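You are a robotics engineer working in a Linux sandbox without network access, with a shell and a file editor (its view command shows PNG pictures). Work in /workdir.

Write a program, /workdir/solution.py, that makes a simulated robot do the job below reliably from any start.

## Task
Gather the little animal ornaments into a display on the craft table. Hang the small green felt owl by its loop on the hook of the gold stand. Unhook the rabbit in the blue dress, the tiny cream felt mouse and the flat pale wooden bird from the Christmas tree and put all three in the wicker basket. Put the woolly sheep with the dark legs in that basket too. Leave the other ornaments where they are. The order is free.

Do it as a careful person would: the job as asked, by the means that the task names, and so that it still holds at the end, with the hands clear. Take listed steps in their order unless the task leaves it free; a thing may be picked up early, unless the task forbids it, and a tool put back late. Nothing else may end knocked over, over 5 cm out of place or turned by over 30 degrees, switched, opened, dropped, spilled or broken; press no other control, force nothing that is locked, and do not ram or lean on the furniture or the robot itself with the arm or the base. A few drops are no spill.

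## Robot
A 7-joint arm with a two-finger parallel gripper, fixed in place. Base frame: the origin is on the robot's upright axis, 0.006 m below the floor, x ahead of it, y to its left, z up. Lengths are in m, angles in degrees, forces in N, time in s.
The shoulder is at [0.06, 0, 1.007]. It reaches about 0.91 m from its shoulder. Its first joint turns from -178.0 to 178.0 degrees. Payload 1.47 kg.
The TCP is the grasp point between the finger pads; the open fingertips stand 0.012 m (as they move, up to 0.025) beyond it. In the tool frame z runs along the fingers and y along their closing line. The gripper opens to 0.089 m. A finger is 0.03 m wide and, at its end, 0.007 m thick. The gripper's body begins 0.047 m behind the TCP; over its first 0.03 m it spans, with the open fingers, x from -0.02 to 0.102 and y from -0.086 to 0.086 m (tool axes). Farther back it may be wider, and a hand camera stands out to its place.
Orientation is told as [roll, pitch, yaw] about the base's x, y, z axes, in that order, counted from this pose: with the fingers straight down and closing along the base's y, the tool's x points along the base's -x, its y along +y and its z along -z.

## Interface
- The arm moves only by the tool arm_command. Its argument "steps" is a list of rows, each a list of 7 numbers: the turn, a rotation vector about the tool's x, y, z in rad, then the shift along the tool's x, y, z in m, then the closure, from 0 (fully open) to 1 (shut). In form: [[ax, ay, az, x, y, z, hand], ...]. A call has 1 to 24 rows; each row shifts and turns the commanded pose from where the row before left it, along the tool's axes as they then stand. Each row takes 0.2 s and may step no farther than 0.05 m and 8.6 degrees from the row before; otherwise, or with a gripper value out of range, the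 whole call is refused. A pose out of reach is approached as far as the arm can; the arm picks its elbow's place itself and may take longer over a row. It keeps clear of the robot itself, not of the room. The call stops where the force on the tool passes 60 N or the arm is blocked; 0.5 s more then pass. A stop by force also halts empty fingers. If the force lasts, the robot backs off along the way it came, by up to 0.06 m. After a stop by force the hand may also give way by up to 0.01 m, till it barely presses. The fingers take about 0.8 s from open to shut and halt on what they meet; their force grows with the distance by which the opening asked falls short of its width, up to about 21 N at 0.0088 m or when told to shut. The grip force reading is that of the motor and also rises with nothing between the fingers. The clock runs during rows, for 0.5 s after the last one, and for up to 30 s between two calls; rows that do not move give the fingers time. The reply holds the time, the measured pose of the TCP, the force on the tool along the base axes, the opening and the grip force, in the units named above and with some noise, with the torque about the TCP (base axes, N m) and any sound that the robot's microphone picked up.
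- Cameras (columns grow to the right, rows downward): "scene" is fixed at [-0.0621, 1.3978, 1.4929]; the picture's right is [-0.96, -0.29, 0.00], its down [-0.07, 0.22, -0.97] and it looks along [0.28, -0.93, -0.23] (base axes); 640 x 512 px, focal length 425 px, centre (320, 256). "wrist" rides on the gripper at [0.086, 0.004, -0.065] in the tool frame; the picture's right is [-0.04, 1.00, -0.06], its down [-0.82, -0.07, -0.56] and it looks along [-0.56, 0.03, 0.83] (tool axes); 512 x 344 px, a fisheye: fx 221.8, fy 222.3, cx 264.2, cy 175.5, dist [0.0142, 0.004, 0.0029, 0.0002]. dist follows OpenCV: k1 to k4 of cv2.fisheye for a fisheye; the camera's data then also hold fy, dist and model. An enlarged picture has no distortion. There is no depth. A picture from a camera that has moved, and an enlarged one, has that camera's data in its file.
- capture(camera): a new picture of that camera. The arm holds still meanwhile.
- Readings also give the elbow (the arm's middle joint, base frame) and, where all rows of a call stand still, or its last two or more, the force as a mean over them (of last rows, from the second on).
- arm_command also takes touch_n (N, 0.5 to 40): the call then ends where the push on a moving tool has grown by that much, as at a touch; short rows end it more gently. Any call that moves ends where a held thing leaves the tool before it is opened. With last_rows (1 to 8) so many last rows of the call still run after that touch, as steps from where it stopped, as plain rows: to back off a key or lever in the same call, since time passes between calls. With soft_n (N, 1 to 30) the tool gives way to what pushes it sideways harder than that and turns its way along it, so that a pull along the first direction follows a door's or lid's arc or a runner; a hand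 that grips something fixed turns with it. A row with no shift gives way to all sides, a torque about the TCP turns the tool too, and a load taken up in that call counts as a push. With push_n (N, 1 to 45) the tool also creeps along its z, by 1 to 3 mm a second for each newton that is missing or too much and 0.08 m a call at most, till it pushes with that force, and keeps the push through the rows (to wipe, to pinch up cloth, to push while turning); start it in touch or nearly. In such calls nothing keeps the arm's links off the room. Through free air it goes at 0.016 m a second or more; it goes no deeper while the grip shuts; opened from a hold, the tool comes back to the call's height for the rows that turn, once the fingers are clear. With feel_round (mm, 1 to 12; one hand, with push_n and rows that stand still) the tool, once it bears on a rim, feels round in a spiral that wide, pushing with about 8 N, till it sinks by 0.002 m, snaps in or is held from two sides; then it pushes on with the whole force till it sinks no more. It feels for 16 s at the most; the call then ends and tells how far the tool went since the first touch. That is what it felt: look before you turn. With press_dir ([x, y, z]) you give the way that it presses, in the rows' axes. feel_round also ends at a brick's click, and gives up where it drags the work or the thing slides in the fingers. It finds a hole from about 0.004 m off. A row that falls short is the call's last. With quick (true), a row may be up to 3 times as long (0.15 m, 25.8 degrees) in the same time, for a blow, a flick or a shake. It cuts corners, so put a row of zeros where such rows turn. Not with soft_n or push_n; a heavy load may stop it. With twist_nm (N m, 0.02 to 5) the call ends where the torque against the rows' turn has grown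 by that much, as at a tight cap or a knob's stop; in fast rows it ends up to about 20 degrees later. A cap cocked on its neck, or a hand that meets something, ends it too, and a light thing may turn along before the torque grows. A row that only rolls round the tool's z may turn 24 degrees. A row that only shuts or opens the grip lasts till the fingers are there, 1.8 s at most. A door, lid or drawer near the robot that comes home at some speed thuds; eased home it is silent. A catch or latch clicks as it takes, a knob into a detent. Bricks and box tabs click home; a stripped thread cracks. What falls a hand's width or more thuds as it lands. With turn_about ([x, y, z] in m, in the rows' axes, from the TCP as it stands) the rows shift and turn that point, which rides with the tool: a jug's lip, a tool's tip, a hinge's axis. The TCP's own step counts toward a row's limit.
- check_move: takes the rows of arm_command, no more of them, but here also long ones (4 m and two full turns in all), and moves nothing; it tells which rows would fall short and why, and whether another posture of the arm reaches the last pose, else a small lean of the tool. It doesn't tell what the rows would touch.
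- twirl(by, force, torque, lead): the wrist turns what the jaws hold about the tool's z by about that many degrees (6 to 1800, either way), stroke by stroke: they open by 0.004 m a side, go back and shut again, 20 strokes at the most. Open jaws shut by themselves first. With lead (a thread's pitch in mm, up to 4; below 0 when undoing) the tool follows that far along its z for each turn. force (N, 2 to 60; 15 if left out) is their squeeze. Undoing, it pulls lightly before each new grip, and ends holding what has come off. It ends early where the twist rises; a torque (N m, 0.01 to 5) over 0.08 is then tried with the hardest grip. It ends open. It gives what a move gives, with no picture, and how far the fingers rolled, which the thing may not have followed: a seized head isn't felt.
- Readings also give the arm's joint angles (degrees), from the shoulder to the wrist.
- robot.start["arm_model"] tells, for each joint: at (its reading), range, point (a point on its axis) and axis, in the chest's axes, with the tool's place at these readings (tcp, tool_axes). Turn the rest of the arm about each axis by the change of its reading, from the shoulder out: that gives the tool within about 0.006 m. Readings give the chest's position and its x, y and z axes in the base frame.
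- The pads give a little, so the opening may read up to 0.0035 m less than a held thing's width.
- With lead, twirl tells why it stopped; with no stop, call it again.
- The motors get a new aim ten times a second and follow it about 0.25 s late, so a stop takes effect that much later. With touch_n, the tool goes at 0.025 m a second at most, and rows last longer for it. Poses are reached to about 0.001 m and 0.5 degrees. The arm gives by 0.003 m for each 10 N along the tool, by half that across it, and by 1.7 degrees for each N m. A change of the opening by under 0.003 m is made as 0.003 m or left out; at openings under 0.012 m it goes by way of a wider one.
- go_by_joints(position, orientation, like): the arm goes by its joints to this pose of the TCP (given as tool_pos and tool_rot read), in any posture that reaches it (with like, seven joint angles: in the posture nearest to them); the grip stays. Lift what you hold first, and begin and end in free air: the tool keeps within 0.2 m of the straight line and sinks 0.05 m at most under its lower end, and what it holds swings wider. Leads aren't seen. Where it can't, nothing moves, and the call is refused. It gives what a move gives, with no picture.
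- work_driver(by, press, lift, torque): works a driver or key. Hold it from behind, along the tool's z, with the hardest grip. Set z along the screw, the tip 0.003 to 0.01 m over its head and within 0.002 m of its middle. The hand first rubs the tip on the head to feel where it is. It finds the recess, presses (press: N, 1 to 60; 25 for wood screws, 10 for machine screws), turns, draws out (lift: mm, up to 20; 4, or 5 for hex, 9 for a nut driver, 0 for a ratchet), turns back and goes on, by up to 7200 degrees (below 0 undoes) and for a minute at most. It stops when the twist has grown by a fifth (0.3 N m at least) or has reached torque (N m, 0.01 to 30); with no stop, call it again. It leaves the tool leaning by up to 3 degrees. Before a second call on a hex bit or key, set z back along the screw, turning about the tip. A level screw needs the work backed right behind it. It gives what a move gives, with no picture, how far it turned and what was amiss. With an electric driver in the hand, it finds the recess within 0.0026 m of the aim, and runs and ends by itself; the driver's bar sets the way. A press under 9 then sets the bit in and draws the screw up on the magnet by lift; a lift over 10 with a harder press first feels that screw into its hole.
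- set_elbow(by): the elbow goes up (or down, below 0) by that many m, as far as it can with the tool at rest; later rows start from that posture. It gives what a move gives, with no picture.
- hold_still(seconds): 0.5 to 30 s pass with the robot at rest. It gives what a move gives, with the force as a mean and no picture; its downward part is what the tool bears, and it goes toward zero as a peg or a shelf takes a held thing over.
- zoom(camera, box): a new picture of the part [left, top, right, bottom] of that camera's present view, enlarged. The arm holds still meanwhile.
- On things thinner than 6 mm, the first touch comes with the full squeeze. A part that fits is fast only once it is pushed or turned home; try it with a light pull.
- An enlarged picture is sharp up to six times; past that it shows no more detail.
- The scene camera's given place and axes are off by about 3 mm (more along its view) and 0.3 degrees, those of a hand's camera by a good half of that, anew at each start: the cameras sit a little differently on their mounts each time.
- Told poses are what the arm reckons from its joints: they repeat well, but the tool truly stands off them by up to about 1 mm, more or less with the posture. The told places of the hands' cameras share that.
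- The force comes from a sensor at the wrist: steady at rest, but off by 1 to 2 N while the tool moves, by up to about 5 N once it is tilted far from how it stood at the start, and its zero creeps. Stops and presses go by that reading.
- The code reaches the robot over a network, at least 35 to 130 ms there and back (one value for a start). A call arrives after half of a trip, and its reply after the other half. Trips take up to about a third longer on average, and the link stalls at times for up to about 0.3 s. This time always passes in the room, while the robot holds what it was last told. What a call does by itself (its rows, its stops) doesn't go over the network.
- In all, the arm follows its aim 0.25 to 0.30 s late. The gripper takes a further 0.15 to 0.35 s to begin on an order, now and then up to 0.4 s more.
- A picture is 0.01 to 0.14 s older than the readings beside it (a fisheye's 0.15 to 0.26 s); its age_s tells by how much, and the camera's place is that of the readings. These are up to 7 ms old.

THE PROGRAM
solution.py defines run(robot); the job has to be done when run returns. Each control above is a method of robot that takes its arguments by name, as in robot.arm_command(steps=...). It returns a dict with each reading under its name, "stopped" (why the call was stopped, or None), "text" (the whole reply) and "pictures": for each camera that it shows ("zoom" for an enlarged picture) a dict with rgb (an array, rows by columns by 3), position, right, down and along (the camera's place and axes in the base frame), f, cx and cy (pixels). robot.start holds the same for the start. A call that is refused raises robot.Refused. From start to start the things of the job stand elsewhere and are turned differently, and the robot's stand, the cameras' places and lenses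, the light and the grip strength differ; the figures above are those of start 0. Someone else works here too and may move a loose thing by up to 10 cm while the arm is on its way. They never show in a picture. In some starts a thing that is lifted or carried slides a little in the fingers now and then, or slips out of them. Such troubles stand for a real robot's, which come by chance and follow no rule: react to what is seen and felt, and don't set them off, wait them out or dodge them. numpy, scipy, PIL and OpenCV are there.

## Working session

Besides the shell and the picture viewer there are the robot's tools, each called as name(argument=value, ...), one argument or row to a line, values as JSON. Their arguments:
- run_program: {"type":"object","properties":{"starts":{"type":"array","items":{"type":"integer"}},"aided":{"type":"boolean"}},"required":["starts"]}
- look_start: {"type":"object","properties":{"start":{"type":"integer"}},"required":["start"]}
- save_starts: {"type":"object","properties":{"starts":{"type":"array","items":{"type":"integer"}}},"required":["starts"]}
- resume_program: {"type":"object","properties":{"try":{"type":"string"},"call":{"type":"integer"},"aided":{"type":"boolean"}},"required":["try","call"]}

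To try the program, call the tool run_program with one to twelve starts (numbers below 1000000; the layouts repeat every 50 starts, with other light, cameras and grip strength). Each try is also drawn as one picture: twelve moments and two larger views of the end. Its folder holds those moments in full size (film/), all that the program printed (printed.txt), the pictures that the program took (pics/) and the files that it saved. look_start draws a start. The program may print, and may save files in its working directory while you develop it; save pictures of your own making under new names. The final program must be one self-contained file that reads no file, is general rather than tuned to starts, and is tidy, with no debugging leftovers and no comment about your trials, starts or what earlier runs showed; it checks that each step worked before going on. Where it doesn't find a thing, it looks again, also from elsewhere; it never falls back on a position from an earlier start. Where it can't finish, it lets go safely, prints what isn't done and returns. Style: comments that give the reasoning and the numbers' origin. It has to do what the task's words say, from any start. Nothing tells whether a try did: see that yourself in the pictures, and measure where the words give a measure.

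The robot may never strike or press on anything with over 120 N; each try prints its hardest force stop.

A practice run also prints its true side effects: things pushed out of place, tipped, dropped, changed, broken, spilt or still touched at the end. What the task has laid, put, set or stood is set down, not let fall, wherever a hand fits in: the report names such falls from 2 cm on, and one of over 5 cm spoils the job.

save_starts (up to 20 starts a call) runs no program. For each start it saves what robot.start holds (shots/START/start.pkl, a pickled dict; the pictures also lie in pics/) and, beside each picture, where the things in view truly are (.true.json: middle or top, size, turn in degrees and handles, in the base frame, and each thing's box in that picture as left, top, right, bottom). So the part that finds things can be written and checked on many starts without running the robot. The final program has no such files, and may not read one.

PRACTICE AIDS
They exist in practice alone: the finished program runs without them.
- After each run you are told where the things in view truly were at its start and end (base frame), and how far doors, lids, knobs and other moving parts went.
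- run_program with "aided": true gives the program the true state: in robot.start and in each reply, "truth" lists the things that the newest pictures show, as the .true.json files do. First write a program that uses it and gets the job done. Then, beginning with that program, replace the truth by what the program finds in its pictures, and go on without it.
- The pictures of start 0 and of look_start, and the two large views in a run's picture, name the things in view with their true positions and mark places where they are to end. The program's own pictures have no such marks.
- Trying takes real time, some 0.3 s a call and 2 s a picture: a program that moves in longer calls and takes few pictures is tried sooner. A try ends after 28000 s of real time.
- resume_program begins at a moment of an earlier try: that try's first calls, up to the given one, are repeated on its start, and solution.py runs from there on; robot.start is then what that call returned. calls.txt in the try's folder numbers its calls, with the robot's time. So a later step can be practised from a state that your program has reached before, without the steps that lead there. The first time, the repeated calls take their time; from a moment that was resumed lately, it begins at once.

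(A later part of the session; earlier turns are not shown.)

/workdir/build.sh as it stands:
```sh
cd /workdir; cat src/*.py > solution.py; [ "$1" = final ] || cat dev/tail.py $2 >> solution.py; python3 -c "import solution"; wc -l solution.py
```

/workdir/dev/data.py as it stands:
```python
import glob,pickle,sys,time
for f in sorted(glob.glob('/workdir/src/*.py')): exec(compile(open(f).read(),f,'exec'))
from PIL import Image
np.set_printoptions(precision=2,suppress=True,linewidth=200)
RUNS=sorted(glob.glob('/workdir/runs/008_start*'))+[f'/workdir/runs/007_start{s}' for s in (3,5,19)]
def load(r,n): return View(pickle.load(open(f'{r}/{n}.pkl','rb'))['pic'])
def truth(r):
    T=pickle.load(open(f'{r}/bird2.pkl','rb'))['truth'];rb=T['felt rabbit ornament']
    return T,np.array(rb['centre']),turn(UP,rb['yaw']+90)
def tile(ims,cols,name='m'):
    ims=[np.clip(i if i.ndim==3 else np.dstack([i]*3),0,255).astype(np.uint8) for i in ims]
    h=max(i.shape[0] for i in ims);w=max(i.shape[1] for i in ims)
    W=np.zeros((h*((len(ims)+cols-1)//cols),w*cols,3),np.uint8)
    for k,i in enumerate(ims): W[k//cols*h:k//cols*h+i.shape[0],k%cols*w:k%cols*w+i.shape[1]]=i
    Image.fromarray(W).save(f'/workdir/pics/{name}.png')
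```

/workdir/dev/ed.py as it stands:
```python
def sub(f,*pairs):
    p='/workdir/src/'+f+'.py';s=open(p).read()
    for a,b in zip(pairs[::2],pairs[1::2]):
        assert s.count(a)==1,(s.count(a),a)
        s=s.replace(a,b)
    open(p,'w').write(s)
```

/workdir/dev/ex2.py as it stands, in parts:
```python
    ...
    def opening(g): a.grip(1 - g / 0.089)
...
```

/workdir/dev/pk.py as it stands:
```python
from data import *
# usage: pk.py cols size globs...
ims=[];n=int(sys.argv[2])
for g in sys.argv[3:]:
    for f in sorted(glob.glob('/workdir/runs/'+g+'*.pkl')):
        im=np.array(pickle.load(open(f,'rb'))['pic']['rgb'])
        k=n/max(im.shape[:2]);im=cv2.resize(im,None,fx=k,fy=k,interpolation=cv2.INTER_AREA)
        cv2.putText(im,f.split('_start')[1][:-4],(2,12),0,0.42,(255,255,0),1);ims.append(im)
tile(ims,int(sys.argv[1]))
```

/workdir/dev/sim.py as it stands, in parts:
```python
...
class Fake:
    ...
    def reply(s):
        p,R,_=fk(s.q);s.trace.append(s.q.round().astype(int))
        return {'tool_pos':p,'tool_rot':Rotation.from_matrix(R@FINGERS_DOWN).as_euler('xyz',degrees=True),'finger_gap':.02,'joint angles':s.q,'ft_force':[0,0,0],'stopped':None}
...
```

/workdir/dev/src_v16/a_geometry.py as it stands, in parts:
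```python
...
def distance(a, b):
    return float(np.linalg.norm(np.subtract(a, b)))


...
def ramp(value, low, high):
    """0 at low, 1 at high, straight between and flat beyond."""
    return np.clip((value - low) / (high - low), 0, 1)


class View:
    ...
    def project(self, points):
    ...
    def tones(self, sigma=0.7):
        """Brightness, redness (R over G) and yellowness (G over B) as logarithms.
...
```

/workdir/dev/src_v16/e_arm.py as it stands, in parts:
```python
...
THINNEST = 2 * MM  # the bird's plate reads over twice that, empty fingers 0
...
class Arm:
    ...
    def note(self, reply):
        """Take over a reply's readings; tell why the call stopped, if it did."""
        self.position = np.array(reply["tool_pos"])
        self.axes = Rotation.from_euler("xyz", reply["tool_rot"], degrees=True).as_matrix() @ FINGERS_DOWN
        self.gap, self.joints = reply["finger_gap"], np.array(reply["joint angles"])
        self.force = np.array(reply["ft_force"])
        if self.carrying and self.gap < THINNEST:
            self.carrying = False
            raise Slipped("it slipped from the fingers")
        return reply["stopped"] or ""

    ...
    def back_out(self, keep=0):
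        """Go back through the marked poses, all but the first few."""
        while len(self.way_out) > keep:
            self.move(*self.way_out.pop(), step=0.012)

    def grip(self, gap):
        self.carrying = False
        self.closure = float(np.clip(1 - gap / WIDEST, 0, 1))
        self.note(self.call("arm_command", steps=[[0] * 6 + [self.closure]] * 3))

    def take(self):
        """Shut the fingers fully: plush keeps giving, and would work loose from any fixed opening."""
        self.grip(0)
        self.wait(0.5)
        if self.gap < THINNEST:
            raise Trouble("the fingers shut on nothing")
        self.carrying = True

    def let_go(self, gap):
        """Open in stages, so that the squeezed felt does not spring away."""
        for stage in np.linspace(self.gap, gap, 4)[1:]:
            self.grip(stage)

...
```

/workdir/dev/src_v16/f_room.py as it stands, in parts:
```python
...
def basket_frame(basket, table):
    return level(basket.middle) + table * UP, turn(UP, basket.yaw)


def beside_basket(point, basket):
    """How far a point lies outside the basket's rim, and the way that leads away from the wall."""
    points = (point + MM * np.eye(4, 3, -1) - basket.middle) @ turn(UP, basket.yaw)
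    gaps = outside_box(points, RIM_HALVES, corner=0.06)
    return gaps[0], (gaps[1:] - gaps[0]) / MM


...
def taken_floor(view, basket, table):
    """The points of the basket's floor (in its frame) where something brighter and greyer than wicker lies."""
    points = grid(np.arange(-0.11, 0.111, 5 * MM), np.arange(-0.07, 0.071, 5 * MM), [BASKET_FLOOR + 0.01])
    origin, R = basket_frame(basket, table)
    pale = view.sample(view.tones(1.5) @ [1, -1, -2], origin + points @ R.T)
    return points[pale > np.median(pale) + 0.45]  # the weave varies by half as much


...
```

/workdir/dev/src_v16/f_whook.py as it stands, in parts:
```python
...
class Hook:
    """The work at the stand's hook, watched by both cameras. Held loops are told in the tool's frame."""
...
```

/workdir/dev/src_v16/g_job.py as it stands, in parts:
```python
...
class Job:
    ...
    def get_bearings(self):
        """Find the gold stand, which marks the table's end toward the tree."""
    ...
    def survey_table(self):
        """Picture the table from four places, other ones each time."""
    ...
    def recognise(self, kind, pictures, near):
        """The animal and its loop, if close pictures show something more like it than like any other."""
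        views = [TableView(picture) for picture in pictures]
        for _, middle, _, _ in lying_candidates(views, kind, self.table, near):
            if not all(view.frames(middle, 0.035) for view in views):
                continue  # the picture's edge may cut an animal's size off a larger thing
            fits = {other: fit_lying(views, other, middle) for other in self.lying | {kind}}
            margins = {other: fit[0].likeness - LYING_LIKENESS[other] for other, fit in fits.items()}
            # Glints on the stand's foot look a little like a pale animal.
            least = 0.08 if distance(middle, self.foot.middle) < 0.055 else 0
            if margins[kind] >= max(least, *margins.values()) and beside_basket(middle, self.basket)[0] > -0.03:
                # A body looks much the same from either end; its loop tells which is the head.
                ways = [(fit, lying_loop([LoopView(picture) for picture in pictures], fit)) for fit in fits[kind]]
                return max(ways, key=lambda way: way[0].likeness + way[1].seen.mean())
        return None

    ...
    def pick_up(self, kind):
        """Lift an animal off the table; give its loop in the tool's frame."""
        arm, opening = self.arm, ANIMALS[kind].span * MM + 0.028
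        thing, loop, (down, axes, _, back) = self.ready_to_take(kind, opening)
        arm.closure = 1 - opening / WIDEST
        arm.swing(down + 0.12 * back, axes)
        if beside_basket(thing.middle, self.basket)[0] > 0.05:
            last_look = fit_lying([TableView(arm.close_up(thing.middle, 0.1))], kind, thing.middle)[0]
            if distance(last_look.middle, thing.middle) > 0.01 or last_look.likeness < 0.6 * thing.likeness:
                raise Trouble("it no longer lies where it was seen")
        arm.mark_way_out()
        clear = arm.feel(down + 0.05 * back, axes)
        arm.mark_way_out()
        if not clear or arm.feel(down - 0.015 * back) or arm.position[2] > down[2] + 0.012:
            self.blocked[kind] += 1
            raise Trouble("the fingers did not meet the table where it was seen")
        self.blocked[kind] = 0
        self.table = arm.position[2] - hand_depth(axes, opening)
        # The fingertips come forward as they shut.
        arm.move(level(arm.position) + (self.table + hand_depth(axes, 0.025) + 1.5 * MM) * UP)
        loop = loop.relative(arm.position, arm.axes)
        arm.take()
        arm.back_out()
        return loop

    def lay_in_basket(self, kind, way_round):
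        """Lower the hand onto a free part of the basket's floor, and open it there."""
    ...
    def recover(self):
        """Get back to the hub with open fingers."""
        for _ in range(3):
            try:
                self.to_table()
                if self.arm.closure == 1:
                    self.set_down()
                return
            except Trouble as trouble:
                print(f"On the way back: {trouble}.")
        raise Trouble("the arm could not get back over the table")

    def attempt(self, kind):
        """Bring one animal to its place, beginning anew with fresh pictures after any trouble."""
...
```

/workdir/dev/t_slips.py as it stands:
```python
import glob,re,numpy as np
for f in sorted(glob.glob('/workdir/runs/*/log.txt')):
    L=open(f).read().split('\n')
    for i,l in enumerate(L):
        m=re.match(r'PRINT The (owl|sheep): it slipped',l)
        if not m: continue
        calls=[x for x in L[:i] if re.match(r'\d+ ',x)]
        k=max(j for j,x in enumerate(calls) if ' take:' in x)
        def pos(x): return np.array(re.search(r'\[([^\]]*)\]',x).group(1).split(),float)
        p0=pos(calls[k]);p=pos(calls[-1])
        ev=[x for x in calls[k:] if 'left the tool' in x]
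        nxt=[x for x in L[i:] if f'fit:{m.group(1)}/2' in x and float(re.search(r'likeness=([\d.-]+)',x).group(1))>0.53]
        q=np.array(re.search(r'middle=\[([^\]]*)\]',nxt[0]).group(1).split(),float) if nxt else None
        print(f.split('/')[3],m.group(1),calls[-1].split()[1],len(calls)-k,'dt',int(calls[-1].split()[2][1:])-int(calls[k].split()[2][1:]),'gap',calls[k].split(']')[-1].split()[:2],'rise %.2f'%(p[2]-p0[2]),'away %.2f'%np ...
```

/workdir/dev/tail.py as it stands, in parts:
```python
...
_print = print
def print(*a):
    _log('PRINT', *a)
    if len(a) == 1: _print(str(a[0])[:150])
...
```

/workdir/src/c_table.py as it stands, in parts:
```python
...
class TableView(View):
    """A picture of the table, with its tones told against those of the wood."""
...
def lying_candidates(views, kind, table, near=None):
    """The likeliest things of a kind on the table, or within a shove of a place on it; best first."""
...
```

```bash
cd /workdir/dev; python3 - <<'E'
from ed import *
sub('e_arm','''        if self.carrying and self.gap < THINNEST:
''','''        # Empty fingers either shut, or rest at the opening asked with under 1 N.
        if self.carrying and (self.gap < THINNEST or reply["grip_force"] < 1.5):
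''','''        """Shut the fingers fully: plush keeps giving, and would work loose from any fixed opening."""
''','''        """Shut the fingers fully, and check that something is between them."""
''','''    def let_go(self, gap):''','''    def ease_grip(self):
        """Ask for just the present opening. Thick felt springs back on the pads with about 10 N.

        Fingers that are told to shut follow a round body as it slips, and shoot it off like a pip.
        """
        self.grip(self.gap)
        self.carrying = True

    def let_go(self, gap):''')
sub('g_job','''        arm.take()
        arm.back_out()
        return loop''','''        arm.take()
        if kind in ("sheep", "owl"):
            arm.ease_grip()
        arm.back_out()
        return loop''','if self.arm.closure == 1:','if self.arm.closure > 0.5:',
'''            # Glints on the stand's foot look a little like a pale animal.
            least = 0.08 if distance(middle, self.foot.middle) < 0.055 else 0
            if margins[kind] >= max(least, *margins.values()) and beside_basket(middle, self.basket)[0] > -0.03:
''','''            # Glints on the stand's foot look a little like a pale animal. Under the basket's rim, wicker and
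            # shade in place of bare wood cost a true one about 0.15.
            gap = beside_basket(middle, self.basket)[0]
            least = 0.08 if distance(middle, self.foot.middle) < 0.055 else -0.15 * ramp(gap, 0.04, 0.02)
            if margins[kind] >= max(least, *margins.values()) and gap > -0.03:
''')
E
cat > x18.py <<'E'

_st = Hook.steady; _N = []
def _steady(self, place, wrist, short):
    _N.append('%.0f' % (1e3 * place)); _st(self, place, wrist, short)
Hook.steady = _steady
def _run(robot):
    job = Job(robot); job.get_bearings(); job.survey_table()
    _print([job.attempt(k) for k in ('sheep', 'owl')], 'steadied', len(_N)); job.recover()
E
cd ..; sh build.sh dev dev/x18.py
```

```text
1781 solution.py
```

run_program(
  starts=[102,373,414,453,465,511,41,97,535,1011,1027,1035],
)

```text
start 102: the program ran to its end; ended at 249 s after 139 calls; force stops 0; side effects: none; picture: runs/128_start102/film.png
truly, at the start (base frame, m): felt owl ornament middle [0.392, 0.319, 0.782], turned 47.0 degrees; display stand hook top [0.502, 0.495, 1.071], turned -152.0 degrees; wicker basket middle [0.162, 0.462, 0.817], turned -10.0 degrees; felt rabbit ornament middle [0.591, -0.28, 1.598], turned -45.0 degrees; felt mouse ornament middle [0.568, -0.202, 1.526], turned -45.0 degrees; felt sheep ornament middle [0.321, 0.209, 0.781], turned 51.0 degrees; large lace bow middle [0.442, -0.322, 1.135], turned -45.0 degrees; teal paper honeycomb ball middle [0.695, 0.002, 1.311], turned -45.0 degrees; large ribbon bow middle [0.465, -0.401, 1.247], turned -45.0 degrees; pink paper honeycomb drop middle [0.503, -0.393, 1.072], turned -45.0 degrees
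truly, at the end (base frame, m): felt owl ornament middle [0.496, 0.505, 1.032], turned 150.0 degrees; display stand hook top [0.501, 0.495, 1.071], turned -151.0 degrees; wicker basket middle [0.162, 0.462, 0.817], turned -11.0 degrees; felt rabbit ornament middle [0.591, -0.28, 1.598], turned -45.0 degrees; felt mouse ornament middle [0.568, -0.202, 1.526], turned -45.0 degrees; felt sheep ornament middle [0.178, 0.496, 0.789], turned 172.0 degrees
truly, parts that move: green fold-out ornament cover turns from 0 (shut) to 355 (open) degrees: -0 at the start, -0 to -0 on the way, -0 at the end
The sheep: it slipped from the fingers.
The sheep: it was not seen in the basket.
[True, True] steadied 0

start 373: the program ran to its end; ended at 178 s after 98 calls; force stops 0; side effects: none; picture: runs/128_start373/film.png
truly, at the start (base frame, m): felt owl ornament middle [0.532, -0.026, 0.783], turned -1.0 degrees; display stand hook top [0.769, 0.01, 1.072], turned 162.0 degrees; wicker basket middle [0.477, 0.141, 0.817], turned 172.0 degrees; felt rabbit ornament middle [0.232, -0.582, 1.6], turned -92.0 degrees; felt mouse ornament middle [0.273, -0.511, 1.528], turned -92.0 degrees; felt sheep ornament middle [0.41, -0.051, 0.782], turned 1.0 degrees
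truly, at the end (base frame, m): felt owl ornament middle [0.771, 0.018, 1.033], turned 104.0 degrees; display stand hook top [0.769, 0.011, 1.072], turned 162.0 degrees; wicker basket middle [0.477, 0.141, 0.817], turned 172.0 degrees; felt rabbit ornament middle [0.232, -0.582, 1.6], turned -92.0 degrees; felt mouse ornament middle [0.273, -0.511, 1.528], turned -92.0 degrees; felt sheep ornament middle [0.462, 0.175, 0.79], turned 161.0 degrees
truly, parts that move: green fold-out ornament cover turns from 0 (shut) to 355 (open) degrees: -0 at the start, -0 to -0 on the way, -0 at the end
[True, True] steadied 0

start 414: the program ran to its end; ended at 455 s after 255 calls; force stops 0; side effects: none; picture: runs/128_start414/film.png
truly, at the start (base frame, m): felt owl ornament middle [0.57, 0.015, 0.766], turned 1.0 degrees; display stand hook top [0.803, 0.018, 1.055], turned 163.0 degrees; wooden bird ornament middle [0.267, -0.451, 1.384], turned -93.0 degrees; wicker basket middle [0.535, 0.295, 0.799], turned 103.0 degrees; felt rabbit ornament middle [0.261, -0.536, 1.582], turned -93.0 degrees; felt mouse ornament middle [0.304, -0.466, 1.51], turned -92.0 degrees; felt sheep ornament middle [0.45, -0.008, 0.765], turned 1.0 degrees
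truly, at the end (base frame, m): felt owl ornament middle [0.806, 0.029, 1.016], turned -79.0 degrees; display stand hook top [0.803, 0.018, 1.055], turned 163.0 degrees; wooden bird ornament middle [0.267, -0.451, 1.384], turned -93.0 degrees; wicker basket middle [0.535, 0.295, 0.799], turned 103.0 degrees; felt rabbit ornament middle [0.261, -0.536, 1.582], turned -93.0 degrees; felt mouse ornament middle [0.304, -0.466, 1.51], turned -92.0 degrees; felt sheep ornament middle [0.573, 0.295, 0.773], turned 109.0 degrees
truly, parts that move: green fold-out ornament cover turns from 0 (shut) to 355 (open) degrees: -0 at the start, -0 to -0 on the way, -0 at the end; brown fold-out ornament cover turns from 0 (shut) to 355 (open) degrees: 354.8 at the start, 354.8 to 354.8 on the way, 354.8 at the end
The owl: it slipped from the fingers.
The owl: it has to be taken anew where there is more room.
On the way back: it slipped from the fingers.
The owl: it has to be taken anew where there is more room.
[True, True] steadied 0

start 453: the program ran to its end; ended at 204 s after 110 calls; force stops 0; side effects: none; picture: runs/128_start453/film.png
truly, at the start (base frame, m): felt owl ornament middle [0.524, 0.017, 0.772], turned 4.0 degrees; display stand hook top [0.719, 0.054, 1.061], turned -158.0 degrees; wooden bird ornament middle [0.265, -0.476, 1.39], turned -87.0 degrees; wicker basket middle [0.461, 0.336, 0.807], turned -65.0 degrees; felt rabbit ornament middle [0.268, -0.561, 1.589], turned -87.0 degrees; felt mouse ornament middle [0.303, -0.487, 1.517], turned -87.0 degrees; felt sheep ornament middle [0.405, -0.019, 0.771], turned 5.0 degrees
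truly, at the end (base frame, m): felt owl ornament middle [0.714, 0.066, 1.022], turned 133.0 degrees; display stand hook top [0.719, 0.054, 1.061], turned -159.0 degrees; wooden bird ornament middle [0.265, -0.476, 1.39], turned -87.0 degrees; wicker basket middle [0.461, 0.337, 0.807], turned -65.0 degrees; felt rabbit ornament middle [0.268, -0.561, 1.589], turned -87.0 degrees; felt mouse ornament middle [0.303, -0.487, 1.517], turned -87.0 degrees; felt sheep ornament middle [0.488, 0.358, 0.779], turned 115.0 degrees
truly, parts that move: green fold-out ornament cover turns from 0 (shut) to 355 (open) degrees: -0 at the start, -0 to -0 on the way, -0 at the end; brown fold-out ornament cover turns from 0 (shut) to 355 (open) degrees: 354.8 at the start, 354.8 to 354.8 on the way, 354.8 at the end
[True, True] steadied 1

start 465: the program ran to its end; ended at 219 s after 111 calls; force stops 0; side effects: none; picture: runs/128_start465/film.png
truly, at the start (base frame, m): felt owl ornament middle [0.431, 0.313, 0.765], turned 46.0 degrees; display stand hook top [0.553, 0.463, 1.054], turned -117.0 degrees; wooden bird ornament middle [0.568, -0.226, 1.382], turned -45.0 degrees; wicker basket middle [0.152, 0.501, 0.799], turned 50.0 degrees; felt rabbit ornament middle [0.626, -0.288, 1.581], turned -45.0 degrees; felt mouse ornament middle [0.603, -0.209, 1.509], turned -45.0 degrees; felt sheep ornament middle [0.366, 0.208, 0.764], turned 47.0 degrees; large lace bow middle [0.477, -0.328, 1.118], turned -45.0 degrees; teal paper honeycomb ball middle [0.732, -0.006, 1.294], turned -45.0 degrees; large ribbon bow middle [0.5, -0.407, 1.23], turned -45.0 degrees; pink paper honeycomb drop middle [0.537, -0.4, 1.055], turned -45.0 degrees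; knitted skate ornament middle [0.564, -0.456, 1.317], turned -45.0 degrees; mint bauble middle [0.689, -0.169, 1.576], turned -45.0 degrees; bauble middle [0.744, 0.156, 1.035], turned -45.0 degrees; large bead garland middle [0.692, -0.42, 1.214]
truly, at the end (base frame, m): felt owl ornament middle [0.541, 0.469, 1.015], turned 176.0 degrees; display stand hook top [0.553, 0.463, 1.054], turned -117.0 degrees; wooden bird ornament middle [0.568, -0.226, 1.382], turned -45.0 degrees; wicker basket middle [0.152, 0.501, 0.799], turned 50.0 degrees; felt rabbit ornament middle [0.626, -0.288, 1.581], turned -45.0 degrees; felt mouse ornament middle [0.603, -0.209, 1.509], turned -45.0 degrees; felt sheep ornament middle [0.13, 0.532, 0.772], turned -133.0 degrees
truly, parts that move: green fold-out ornament cover turns from 0 (shut) to 355 (open) degrees: -0 at the start, -0 to -0 on the way, -0 at the end; brown fold-out ornament cover turns from 0 (shut) to 355 (open) degrees: 354.8 at the start, 354.8 to 354.8 on the way, 354.8 at the end
[True, True] steadied 1

start 511: the program ran to its end; ended at 264 s after 149 calls; force stops 0; side effects: none; picture: runs/128_start511/film.png
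truly, at the start (base frame, m): felt owl ornament middle [0.392, 0.349, 0.78], turned 43.0 degrees; display stand hook top [0.502, 0.515, 1.069], turned -131.0 degrees; wooden bird ornament middle [0.487, -0.198, 1.397], turned -50.0 degrees; wicker basket middle [0.15, 0.535, 0.816], turned -47.0 degrees; felt rabbit ornament middle [0.54, -0.264, 1.596], turned -50.0 degrees; felt mouse ornament middle [0.524, -0.183, 1.524], turned -50.0 degrees; felt sheep ornament middle [0.319, 0.251, 0.779], turned 45.0 degrees; large lace bow middle [0.389, -0.292, 1.133], turned -50.0 degrees; teal paper honeycomb ball middle [0.668, 0.008, 1.309], turned -50.0 degrees; large ribbon bow middle [0.405, -0.373, 1.245], turned -50.0 degrees; pink paper honeycomb drop middle [0.443, -0.368, 1.07], turned -50.0 degrees
truly, at the end (base frame, m): felt owl ornament middle [0.494, 0.522, 1.029], turned -15.0 degrees; display stand hook top [0.502, 0.515, 1.069], turned -131.0 degrees; wooden bird ornament middle [0.487, -0.198, 1.397], turned -50.0 degrees; wicker basket middle [0.147, 0.532, 0.816], turned -47.0 degrees; felt rabbit ornament middle [0.54, -0.264, 1.596], turned -50.0 degrees; felt mouse ornament middle [0.524, -0.183, 1.524], turned -50.0 degrees; felt sheep ornament middle [0.142, 0.547, 0.787], turned -38.0 degrees
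truly, parts that move: green fold-out ornament cover turns from 0 (shut) to 355 (open) degrees: -0 at the start, -0 to -0 on the way, -0 at the end; brown fold-out ornament cover turns from 0 (shut) to 355 (open) degrees: 354.8 at the start, 354.8 to 354.8 on the way, 354.8 at the end
The owl: it slipped from the fingers.
[True, True] steadied 0

start 41: the program ran to its end; ended at 256 s after 140 calls; force stops 0; side effects: none; picture: runs/128_start41/film.png
truly, at the start (base frame, m): felt owl ornament middle [0.414, 0.467, 0.771], turned 50.0 degrees; display stand hook top [0.528, 0.629, 1.06], turned -117.0 degrees; wicker basket middle [0.087, 0.658, 0.807], turned 103.0 degrees; felt rabbit ornament middle [0.638, -0.122, 1.587], turned -43.0 degrees; felt sheep ornament middle [0.348, 0.356, 0.77], turned 54.0 degrees; large lace bow middle [0.49, -0.169, 1.124], turned -43.0 degrees; large ribbon bow middle [0.517, -0.247, 1.236], turned -43.0 degrees; pink paper honeycomb drop middle [0.554, -0.238, 1.061], turned -43.0 degrees; teal paper honeycomb ball middle [0.73, 0.164, 1.3], turned -43.0 degrees; knitted skate ornament middle [0.583, -0.293, 1.323], turned -43.0 degrees
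truly, at the end (base frame, m): felt owl ornament middle [0.521, 0.632, 1.02], turned -179.0 degrees; display stand hook top [0.528, 0.629, 1.06], turned -117.0 degrees; wicker basket middle [0.083, 0.658, 0.807], turned 103.0 degrees; felt rabbit ornament middle [0.638, -0.122, 1.587], turned -43.0 degrees; felt sheep ornament middle [0.092, 0.654, 0.78], turned 115.0 degrees
truly, parts that move: green fold-out ornament cover turns from 0 (shut) to 355 (open) degrees: -0 at the start, -0 to -0 on the way, -0 at the end; brown fold-out ornament cover turns from 0 (shut) to 355 (open) degrees: 354.8 at the start, 354.8 to 354.8 on the way, 354.8 at the end
The sheep: it slipped from the fingers.
The sheep: it was not seen in the basket.
[True, True] steadied 0

start 97: the program ran to its end; ended at 173 s after 97 calls; force stops 0; side effects: none; picture: runs/128_start97/film.png
truly, at the start (base frame, m): felt owl ornament middle [0.409, -0.061, 0.772], turned -3.0 degrees; display stand hook top [0.606, -0.03, 1.061], turned 178.0 degrees; wooden bird ornament middle [0.091, -0.516, 1.39], turned -95.0 degrees; wicker basket middle [0.338, 0.292, 0.806], turned 93.0 degrees; felt rabbit ornament middle [0.082, -0.601, 1.589], turned -95.0 degrees; felt mouse ornament middle [0.127, -0.532, 1.517], turned -94.0 degrees; felt sheep ornament middle [0.289, -0.08, 0.771], turned -1.0 degrees
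truly, at the end (base frame, m): felt owl ornament middle [0.607, -0.019, 1.022], turned 122.0 degrees; display stand hook top [0.606, -0.03, 1.061], turned 178.0 degrees; wicker basket middle [0.336, 0.292, 0.806], turned 93.0 degrees; felt rabbit ornament middle [0.082, -0.601, 1.589], turned -95.0 degrees; felt mouse ornament middle [0.127, -0.532, 1.517], turned -94.0 degrees; felt sheep ornament middle [0.374, 0.29, 0.779], turned 98.0 degrees
truly, parts that move: green fold-out ornament cover turns from 0 (shut) to 355 (open) degrees: -0 at the start, -0 to -0 on the way, -0 at the end; brown fold-out ornament cover turns from 0 (shut) to 355 (open) degrees: 354.8 at the start, 354.8 to 354.8 on the way, 354.8 at the end
[True, True] steadied 0

start 535: the program ran to its end; ended at 179 s after 99 calls; force stops 0; side effects: none; picture: runs/128_start535/film.png
truly, at the start (base frame, m): felt owl ornament middle [0.428, 0.463, 0.776], turned 46.0 degrees; display stand hook top [0.535, 0.642, 1.065], turned -127.0 degrees; wooden bird ornament middle [0.567, -0.075, 1.394], turned -45.0 degrees; wicker basket middle [0.225, 0.583, 0.81], turned 55.0 degrees; felt rabbit ornament middle [0.626, -0.137, 1.593], turned -45.0 degrees; felt mouse ornament middle [0.603, -0.058, 1.521], turned -45.0 degrees; felt sheep ornament middle [0.363, 0.357, 0.776], turned 47.0 degrees; large lace bow middle [0.477, -0.178, 1.13], turned -45.0 degrees; large ribbon bow middle [0.5, -0.257, 1.242], turned -45.0 degrees; pink paper honeycomb drop middle [0.537, -0.249, 1.067], turned -45.0 degrees; knitted skate ornament middle [0.564, -0.305, 1.328], turned -45.0 degrees; teal paper honeycomb ball middle [0.73, 0.145, 1.306], turned -45.0 degrees
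truly, at the end (base frame, m): felt owl ornament middle [0.529, 0.646, 1.026], turned 175.0 degrees; display stand hook top [0.535, 0.642, 1.065], turned -127.0 degrees; wicker basket middle [0.226, 0.583, 0.81], turned 55.0 degrees; felt rabbit ornament middle [0.626, -0.137, 1.593], turned -45.0 degrees; felt mouse ornament middle [0.603, -0.058, 1.521], turned -45.0 degrees; felt sheep ornament middle [0.226, 0.586, 0.783], turned 56.0 degrees
truly, parts that move: right table drawer slides from 0 (shut) to 320 (open) mm: 0 at the start, 0 to 0 on the way, 0 at the end; green fold-out ornament cover turns from 0 (shut) to 355 (open) degrees: -0 at the start, -0 to -0 on the way, -0 at the end
[True, True] steadied 0

start 1011: the program ran to its end; ended at 179 s after 101 calls; force stops 0; side effects: none; picture: runs/128_start1011/film.png
truly, at the start (base frame, m): felt owl ornament middle [0.393, 0.35, 0.78], turned 41.0 degrees; display stand hook top [0.502, 0.515, 1.069], turned -131.0 degrees; wooden bird ornament middle [0.487, -0.198, 1.397], turned -50.0 degrees; wicker basket middle [0.15, 0.535, 0.816], turned -47.0 degrees; felt rabbit ornament middle [0.54, -0.264, 1.596], turned -50.0 degrees; felt mouse ornament middle [0.524, -0.183, 1.524], turned -50.0 degrees; felt sheep ornament middle [0.319, 0.25, 0.779], turned 43.0 degrees; large lace bow middle [0.389, -0.292, 1.133], turned -50.0 degrees; teal paper honeycomb ball middle [0.668, 0.008, 1.309], turned -50.0 degrees; large ribbon bow middle [0.405, -0.373, 1.245], turned -50.0 degrees; pink paper honeycomb drop middle [0.443, -0.368, 1.07], turned -50.0 degrees
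truly, at the end (base frame, m): felt owl ornament middle [0.492, 0.523, 1.03], turned 171.0 degrees; display stand hook top [0.502, 0.515, 1.069], turned -131.0 degrees; wicker basket middle [0.148, 0.534, 0.816], turned -47.0 degrees; felt rabbit ornament middle [0.54, -0.264, 1.596], turned -50.0 degrees; felt mouse ornament middle [0.524, -0.183, 1.524], turned -50.0 degrees; felt sheep ornament middle [0.165, 0.535, 0.787], turned -47.0 degrees
truly, parts that move: green fold-out ornament cover turns from 0 (shut) to 355 (open) degrees: -0 at the start, -0 to -0 on the way, -0 at the end; brown fold-out ornament cover turns from 0 (shut) to 355 (open) degrees: 354.8 at the start, 354.8 to 354.8 on the way, 354.8 at the end
[True, True] steadied 0

start 1027: the program ran to its end; ended at 351 s after 204 calls; force stops 0; side effects: none; picture: runs/128_start1027/film.png
truly, at the start (base frame, m): felt owl ornament middle [0.401, 0.483, 0.782], turned 50.0 degrees; display stand hook top [0.529, 0.654, 1.071], turned -131.0 degrees; wooden bird ornament middle [0.581, -0.043, 1.399], turned -41.0 degrees; wicker basket middle [0.076, 0.669, 0.817], turned 124.0 degrees; felt rabbit ornament middle [0.644, -0.1, 1.598], turned -41.0 degrees; felt mouse ornament middle [0.615, -0.024, 1.526], turned -41.0 degrees; felt sheep ornament middle [0.345, 0.373, 0.781], turned 52.0 degrees; large lace bow middle [0.498, -0.152, 1.135], turned -41.0 degrees; large ribbon bow middle [0.527, -0.229, 1.247], turned -41.0 degrees; pink paper honeycomb drop middle [0.564, -0.219, 1.072], turned -41.0 degrees; knitted skate ornament middle [0.595, -0.273, 1.334], turned -41.0 degrees; teal paper honeycomb ball middle [0.727, 0.188, 1.311], turned -41.0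 degrees
truly, at the end (base frame, m): felt owl ornament middle [0.521, 0.661, 1.031], turned 167.0 degrees; display stand hook top [0.529, 0.654, 1.071], turned -131.0 degrees; wooden bird ornament middle [0.581, -0.043, 1.399], turned -41.0 degrees; wicker basket middle [0.076, 0.669, 0.817], turned 124.0 degrees; felt rabbit ornament middle [0.644, -0.1, 1.598], turned -41.0 degrees; felt mouse ornament middle [0.615, -0.024, 1.526], turned -41.0 degrees; felt sheep ornament middle [0.355, 0.448, 0.781], turned 136.0 degrees
truly, parts that move: green fold-out ornament cover turns from 0 (shut) to 355 (open) degrees: -0 at the start, -0 to -0 on the way, -0 at the end; right table drawer slides from 0 (shut) to 320 (open) mm: 0 at the start, 0 to 0 on the way, 0 at the end; brown fold-out ornament cover turns from 0 (shut) to 355 (open) degrees: 354.8 at the start, 354.8 to 354.8 on the way, 354.8 at the end
The sheep: it slipped from the fingers.
The owl: the fingers did not meet the table where it was seen.
The owl: the fingers did not meet the table where it was seen.
The owl: it has to be taken anew where there is more room.
[True, True] steadied 0

start 1035: the program ran to its end; ended at 187 s after 101 calls; force stops 0; side effects: none; picture: runs/128_start1035/film.png
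truly, at the start (base frame, m): felt owl ornament middle [0.427, 0.463, 0.776], turned 47.0 degrees; display stand hook top [0.535, 0.642, 1.065], turned -127.0 degrees; wicker basket middle [0.225, 0.583, 0.81], turned 55.0 degrees; felt rabbit ornament middle [0.626, -0.137, 1.593], turned -45.0 degrees; felt mouse ornament middle [0.603, -0.058, 1.521], turned -45.0 degrees; felt sheep ornament middle [0.357, 0.353, 0.776], turned 54.0 degrees; large lace bow middle [0.477, -0.178, 1.13], turned -45.0 degrees; large ribbon bow middle [0.5, -0.257, 1.242], turned -45.0 degrees; pink paper honeycomb drop middle [0.537, -0.249, 1.067], turned -45.0 degrees; knitted skate ornament middle [0.564, -0.305, 1.328], turned -45.0 degrees; teal paper honeycomb ball middle [0.73, 0.145, 1.306], turned -45.0 degrees
truly, at the end (base frame, m): felt owl ornament middle [0.524, 0.65, 1.026], turned 175.0 degrees; display stand hook top [0.534, 0.641, 1.065], turned -127.0 degrees; wicker basket middle [0.226, 0.583, 0.81], turned 55.0 degrees; felt rabbit ornament middle [0.626, -0.137, 1.593], turned -45.0 degrees; felt mouse ornament middle [0.603, -0.058, 1.521], turned -45.0 degrees; felt sheep ornament middle [0.195, 0.605, 0.783], turned -117.0 degrees
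truly, parts that move: green fold-out ornament cover turns from 0 (shut) to 355 (open) degrees: -0 at the start, -0 to -0 on the way, -0 at the end
[True, True] steadied 0
```

```bash
cd /workdir; python3 dev/t_slips.py | grep ^128; sed -n '1,200p' runs/128_start1027/log.txt | grep -B16 -A22 -m1 "PRINT The sheep" | cut -c1-220; ls runs/128_start1027/*.pkl | head -20 | xargs -n1 basename | tr '\n' ' '; cd dev; python3 pk.py 3 500 '128_start1027/0[0-5]*_*basket*'
```

```text
128_start102 sheep pick_up:1473 4 dt 5 gap ['0.03', '24.2'] rise 0.07 away 0.00 ev 1 -> 0.01
128_start1027 sheep lay_in_basket:1483 5 dt 7 gap ['0.0288', '24.5'] rise 0.12 away 0.12 ev 1 -> None
128_start41 sheep lay_in_basket:1483 5 dt 9 gap ['0.0296', '24.1'] rise 0.15 away 0.34 ev 1 -> 0.15
128_start414 owl raise_elbow:853 6 dt 10 gap ['0.0159', '27.1'] rise 0.13 away 0.04 ev 0 -> 0.06
128_start511 owl approach:1107 8 dt 12 gap ['0.0165', '27.7'] rise 0.18 away 0.03 ev 1 -> 0.12
   FIT Lying sheep/2 likeness=0.51 middle=[0.393 0.496 0.78 ] yaw=218.4 origin=[0.379 0.481 0.78 ]
   FIT Lying fit:sheep/2 likeness=0.75 middle=[0.344 0.383 0.781] yaw=321.77 origin=[0.358 0.369 0.781]
   FIT Lying fit:owl/2 likeness=0.69 middle=[0.348 0.384 0.779] yaw=221.26 origin=[0.329 0.368 0.779]
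   FIT Loop lying_loop knot=[0.356 0.37  0.788] seen=[0.742 0.782]
   FIT Loop lying_loop knot=[0.347 0.401 0.78 ] seen=[0.315 0.336]
25 pick_up:1454 t46 [0.344 0.384 0.902] [ 79   6 -26 121   4  53 -91] [-0.2  0.2  0.3] 0.078 0.1
   FIT Lying fit:sheep/1 likeness=0.76 middle=[0.344 0.387 0.781] yaw=321.59 origin=[0.358 0.372 0.781]
27 pick_up:1460 t50 [0.343 0.384 0.832] [ 81  14 -28 125  10  43 -95] [-0.2  0.1 -0.1] 0.078 0.1
28 pick_up:1462 t53 [0.344 0.383 0.785] [ 78  20 -25 126  14  36 -99] [0.2 0.1 0.4] 0.078 0.3 stopped in row 11: TOUCH; the commanded pose now lies on the row's line, as far along as the tool got
29 pick_up:1468 t54 [0.344 0.384 0.795] [ 79  19 -25 126  13  37 -98] [-0.3  0.1 -0.3] 0.078 0.1
30 take:830 t56 [0.344 0.383 0.798] [ 78  18 -25 127  13  37 -98] [-0.7 -0.8  4.6] 0.0312 21.6
31 take:831 t57 [0.344 0.384 0.798] [ 79  19 -25 126  13  38 -98] [-1.1 -1.2  5.3] 0.0288 24.5
32 ease_grip:841 t59 [0.344 0.383 0.796] [ 79  18 -25 127  13  37 -98] [0.2 0.  0.9] 0.034 11.5
33 pick_up:1473 t61 [0.343 0.385 0.831] [ 79  14 -26 125  10  43 -95] [-0.5  0.   0.1] 0.0332 11.9
34 pick_up:1473 t63 [0.344 0.384 0.902] [ 79   7 -26 121   3  54 -90] [-0.3 -0.2 -0.2] 0.0332 11.8
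35 lay_in_basket:1483 t64 [0.294 0.489 0.918] [ 88  18 -27 104   9  60 -50] [ 0.1 -0.2 -0.2] 0.0291 0.0 heard: thud stopped in row 5: the held thing left the tool; the commanded pose is now the measured one
PRINT The sheep: it slipped from the fingers.
36 lay_in_basket:1483 t68 [0.078 0.689 0.952] [109  39 -22  72  -9  60  66] [0.  0.1 0.1] 0.0291 0.2
   FIT Lying basket/1 likeness=0.59 middle=[0.084 0.668 0.857] yaw=125.79 origin=[0.084 0.668 0.857]
   FIT Lying basket/1 likeness=0.45 middle=[0.079 0.616 0.857] yaw=212.63 origin=[0.079 0.616 0.857]
38 lay_in_basket:1486 t72 [0.075 0.689 0.903] [110  41 -22  78 -10  53  69] [-0.5  0.5 -0.1] 0.0291 0.1
39 lay_in_basket:1488 t77 [0.076 0.691 0.805] [109  49 -20  81 -10  42  72] [-0.1 -0.2  0.7] 0.0291 0.0 stopped in row 22: TOUCH; the commanded pose now lies on the row's line, as far along as the tool got
40 lay_in_basket:1496 t78 [0.076 0.69  0.809] [109  48 -20  81 -10  43  72] [-0.1 -0.1 -0.1] 0.0291 0.0
41 lay_in_basket:1497 t80 [0.076 0.69  0.809] [109  48 -20  81 -10  43  72] [ 0.   0.  -0.2] 0.0392 0.1
42 lay_in_basket:1497 t82 [0.076 0.69  0.809] [109  48 -20  81 -10  43  72] [-0.2  0.  -0.1] 0.05 0.1
43 lay_in_basket:1497 t83 [0.076 0.69  0.809] [109  48 -20  81 -10  43  72] [-0.2 -0.1 -0.1] 0.0612 0.0
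44 lay_in_basket:1503 t85 [0.077 0.688 0.903] [109  40 -20  78 -11  53  69] [-0.3  0.5  0.1] 0.0612 0.1
45 lay_in_basket:1503 t87 [0.078 0.69  0.952] [108  39 -20  72 -10  60  67] [-0.2  0.5  0.2] 0.0612 0.0
46 lay_in_basket:1504 t89 [0.078 0.69  0.952] [108  39 -20  72 -10  60  67] [-0.1  0.6  0.2] 0.0 22.0
47 look_at_basket:1357 t91 [0.039 0.639 1.03 ] [ 77  24   6  83  32  66 -22] [-0.1 -0.1 -0.1] 0.0884 0.1
   FIT Lying basket/1 likeness=0.65 middle=[0.078 0.671 0.857] yaw=305.25 origin=[0.078 0.671 0.857]
   FIT Lying basket/1 likeness=0.6 middle=[0.074 0.682 0.857] yaw=300.31 origin=[0.074 0.682 0.857]
49 look_at_stand:1379 t95 [0.467 0.44  1.129] [ 56  -6  -9 120  18  17 -23] [-0.6  0.2  0.5] 0.0884 0.1
51 look_at_stand:1379 t97 [0.399 0.497 1.179] [ 49  -7   7 113 -18  26  24] [-0.3  0.3 -0.2] 0.0884 0.0
53 look_at_stand:1379 t99 [0.328 0.554 1.129] [ 50  -1  19 110 -46  34  63] [-0.6  0.3  0.1] 0.0884 0.1
   FIT Stand  score=0.9 foot=[0.565 0.624 0.769] yaw=139.28 out=[-0.758  0.652  0.   ] tip=[0.508 0.673 1.075] bend=[0.515 0.667 1.067]
   FIT Lying owl/4 likeness=0.77 middle=[0.389 0.492 0.787] yaw=316.22 origin=[0.408 0.475 0.787]
   FIT Lying owl/4 likeness=0.69 middle=[0.349 0.386 0.768] yaw=50.35 origin=[0.365 0.405 0.768]
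56 look_at_animal:1326 t104 [0.297 0.482 0.917] [ 47   6  18 126  -8  32  14] [-0.2  0.1 -0.3] 0.0884 0.1
001___init___w.pkl 002___init___s.pkl 008_get_bearings_w.pkl 012_survey_table_w.pkl 014_survey_table_w.pkl 016_survey_table_w.pkl 018_survey_table_w.pkl 020_look_at_basket_w.pkl 022_look_at_animal_w.pkl 024_look_at_animal_w.pkl 026_pick_up_w.pkl 037_basket_stayed_w.pkl 048_look_at_basket_w.pkl 050_look_at_stand_w.pkl 052_look_at_stand_w.pkl 054_look_at_stand_w.pkl 055_scene_picture_s.pkl 057_look_at_animal_w.pkl 059_look_at_animal_w.pkl 062_pick_up_w.pkl 
```

View /workdir/pics/m.png

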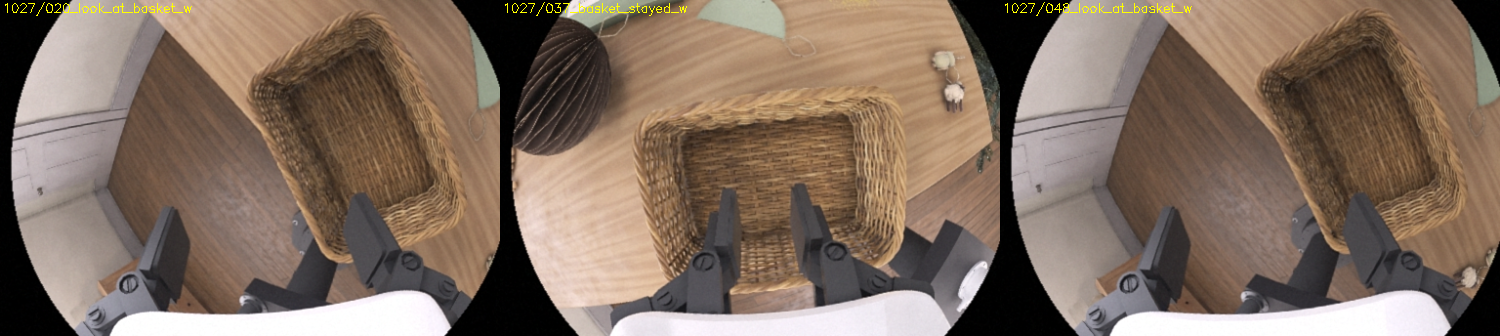

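```bash
cd /workdir/dev; cat > t_taken.py <<'E'
from data import *
ims=[]
for n,mid,yaw in (('020',[0.078,0.671,0.857],125.25),('048',[0.078,0.671,0.857],125.25)):
    d=pickle.load(open(glob.glob(f'/workdir/runs/128_start1027/{n}_*')[0],'rb'));v=TableView(d['pic'])
    b=lying_candidates([v],'basket',0.769,np.array(mid))[0];t=taken_floor(v,b,0.769);o,R=basket_frame(b,0.769)
    print(b,len(t),t.min(0) if len(t) else '',t.max(0) if len(t) else '')
    im=cv2.resize(v.rgb,None,fx=2,fy=2)
    for u in v.project(o+t@R.T): cv2.circle(im,np.int32(2*u),2,(0,255,255),-1)
    ims+=[im[:600,420:],cv2.resize(128+150*((p:=v.tones(1.5)@[1,-1,-2])-np.median(p[80:160,330:400])),None,fx=2,fy=2)[:600,420:]]
tile(ims[2:],2)
E
python3 t_taken.py; cat t_area2.py | head -30
```

```text
Lying(likeness=0.6319695115089417, middle=array([0.08, 0.67, 0.86]), yaw=np.float64(302.3617781274237), origin=array([0.08, 0.67, 0.86])) 67 [ 0.08 -0.07  0.02] [0.11 0.01 0.02]
Lying(likeness=0.6475498676300049, middle=array([0.08, 0.67, 0.86]), yaw=np.float64(305.24482607341224), origin=array([0.08, 0.67, 0.86])) 50 [ 0.08 -0.07  0.02] [ 0.11 -0.03  0.02]
from t_sieve import *
def feats(self,views,c):
    out=[]
    R=turn(UP,c.yaw)
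    Rs=[R,R@turn(X,180)]
    R=min(Rs,key=lambda R:distance(c.middle-R@self.middle,c.origin))
    pts=c.origin+self.points@R.T
    for v in views:
        l=self.likeness([v],c.origin[None],R[None])[0]
        t=v.sample(v.tint,pts)
        d=self.points-self.middle
        inner=self.inside;margin=~inner
        h=t@(self.hue*[0,1,1,0])/(self.hue@self.hue)
        ang=np.degrees(np.arctan2(d[:,1],d[:,0]))
        sec=np.array([h[margin&(abs(wrap(ang-a))<25)].mean() for a in range(0,360,20)])
        base=np.percentile(sec,40)
        out.append((l,(sec.max()-base)/max(h[inner].mean()-base,.05),*np.median(t[inner],0)))
    out=np.array(out);return out[np.argsort(-out[:,0])[:2]]
for k,P in PATTERNS.items():
    raw=P.tints; P.inside=(raw@P.hue)>np.percentile(raw@P.hue,20)+0.25*(P.hue@P.hue)
out=[]
for name,pics,table,P in cases():
    if name.endswith('/0') and not name.startswith(('025','029')): continue
    V=[TableView(p) for p in pics]
    for kind in P:
        if kind in('basket','mouse','bird'): continue
        for c in lying_candidates(V,kind,table):
            if c.likeness<0.45: continue
            who=[k for k,p in P.items() if k!='basket' and distance(level(p),level(c.middle))<(0.06 if k=='rabbit' else 0.035)]
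            out.append((name,kind,who,round(c.likeness,2),feats(PATTERNS[kind],V,c),c.middle[2]-table))
```

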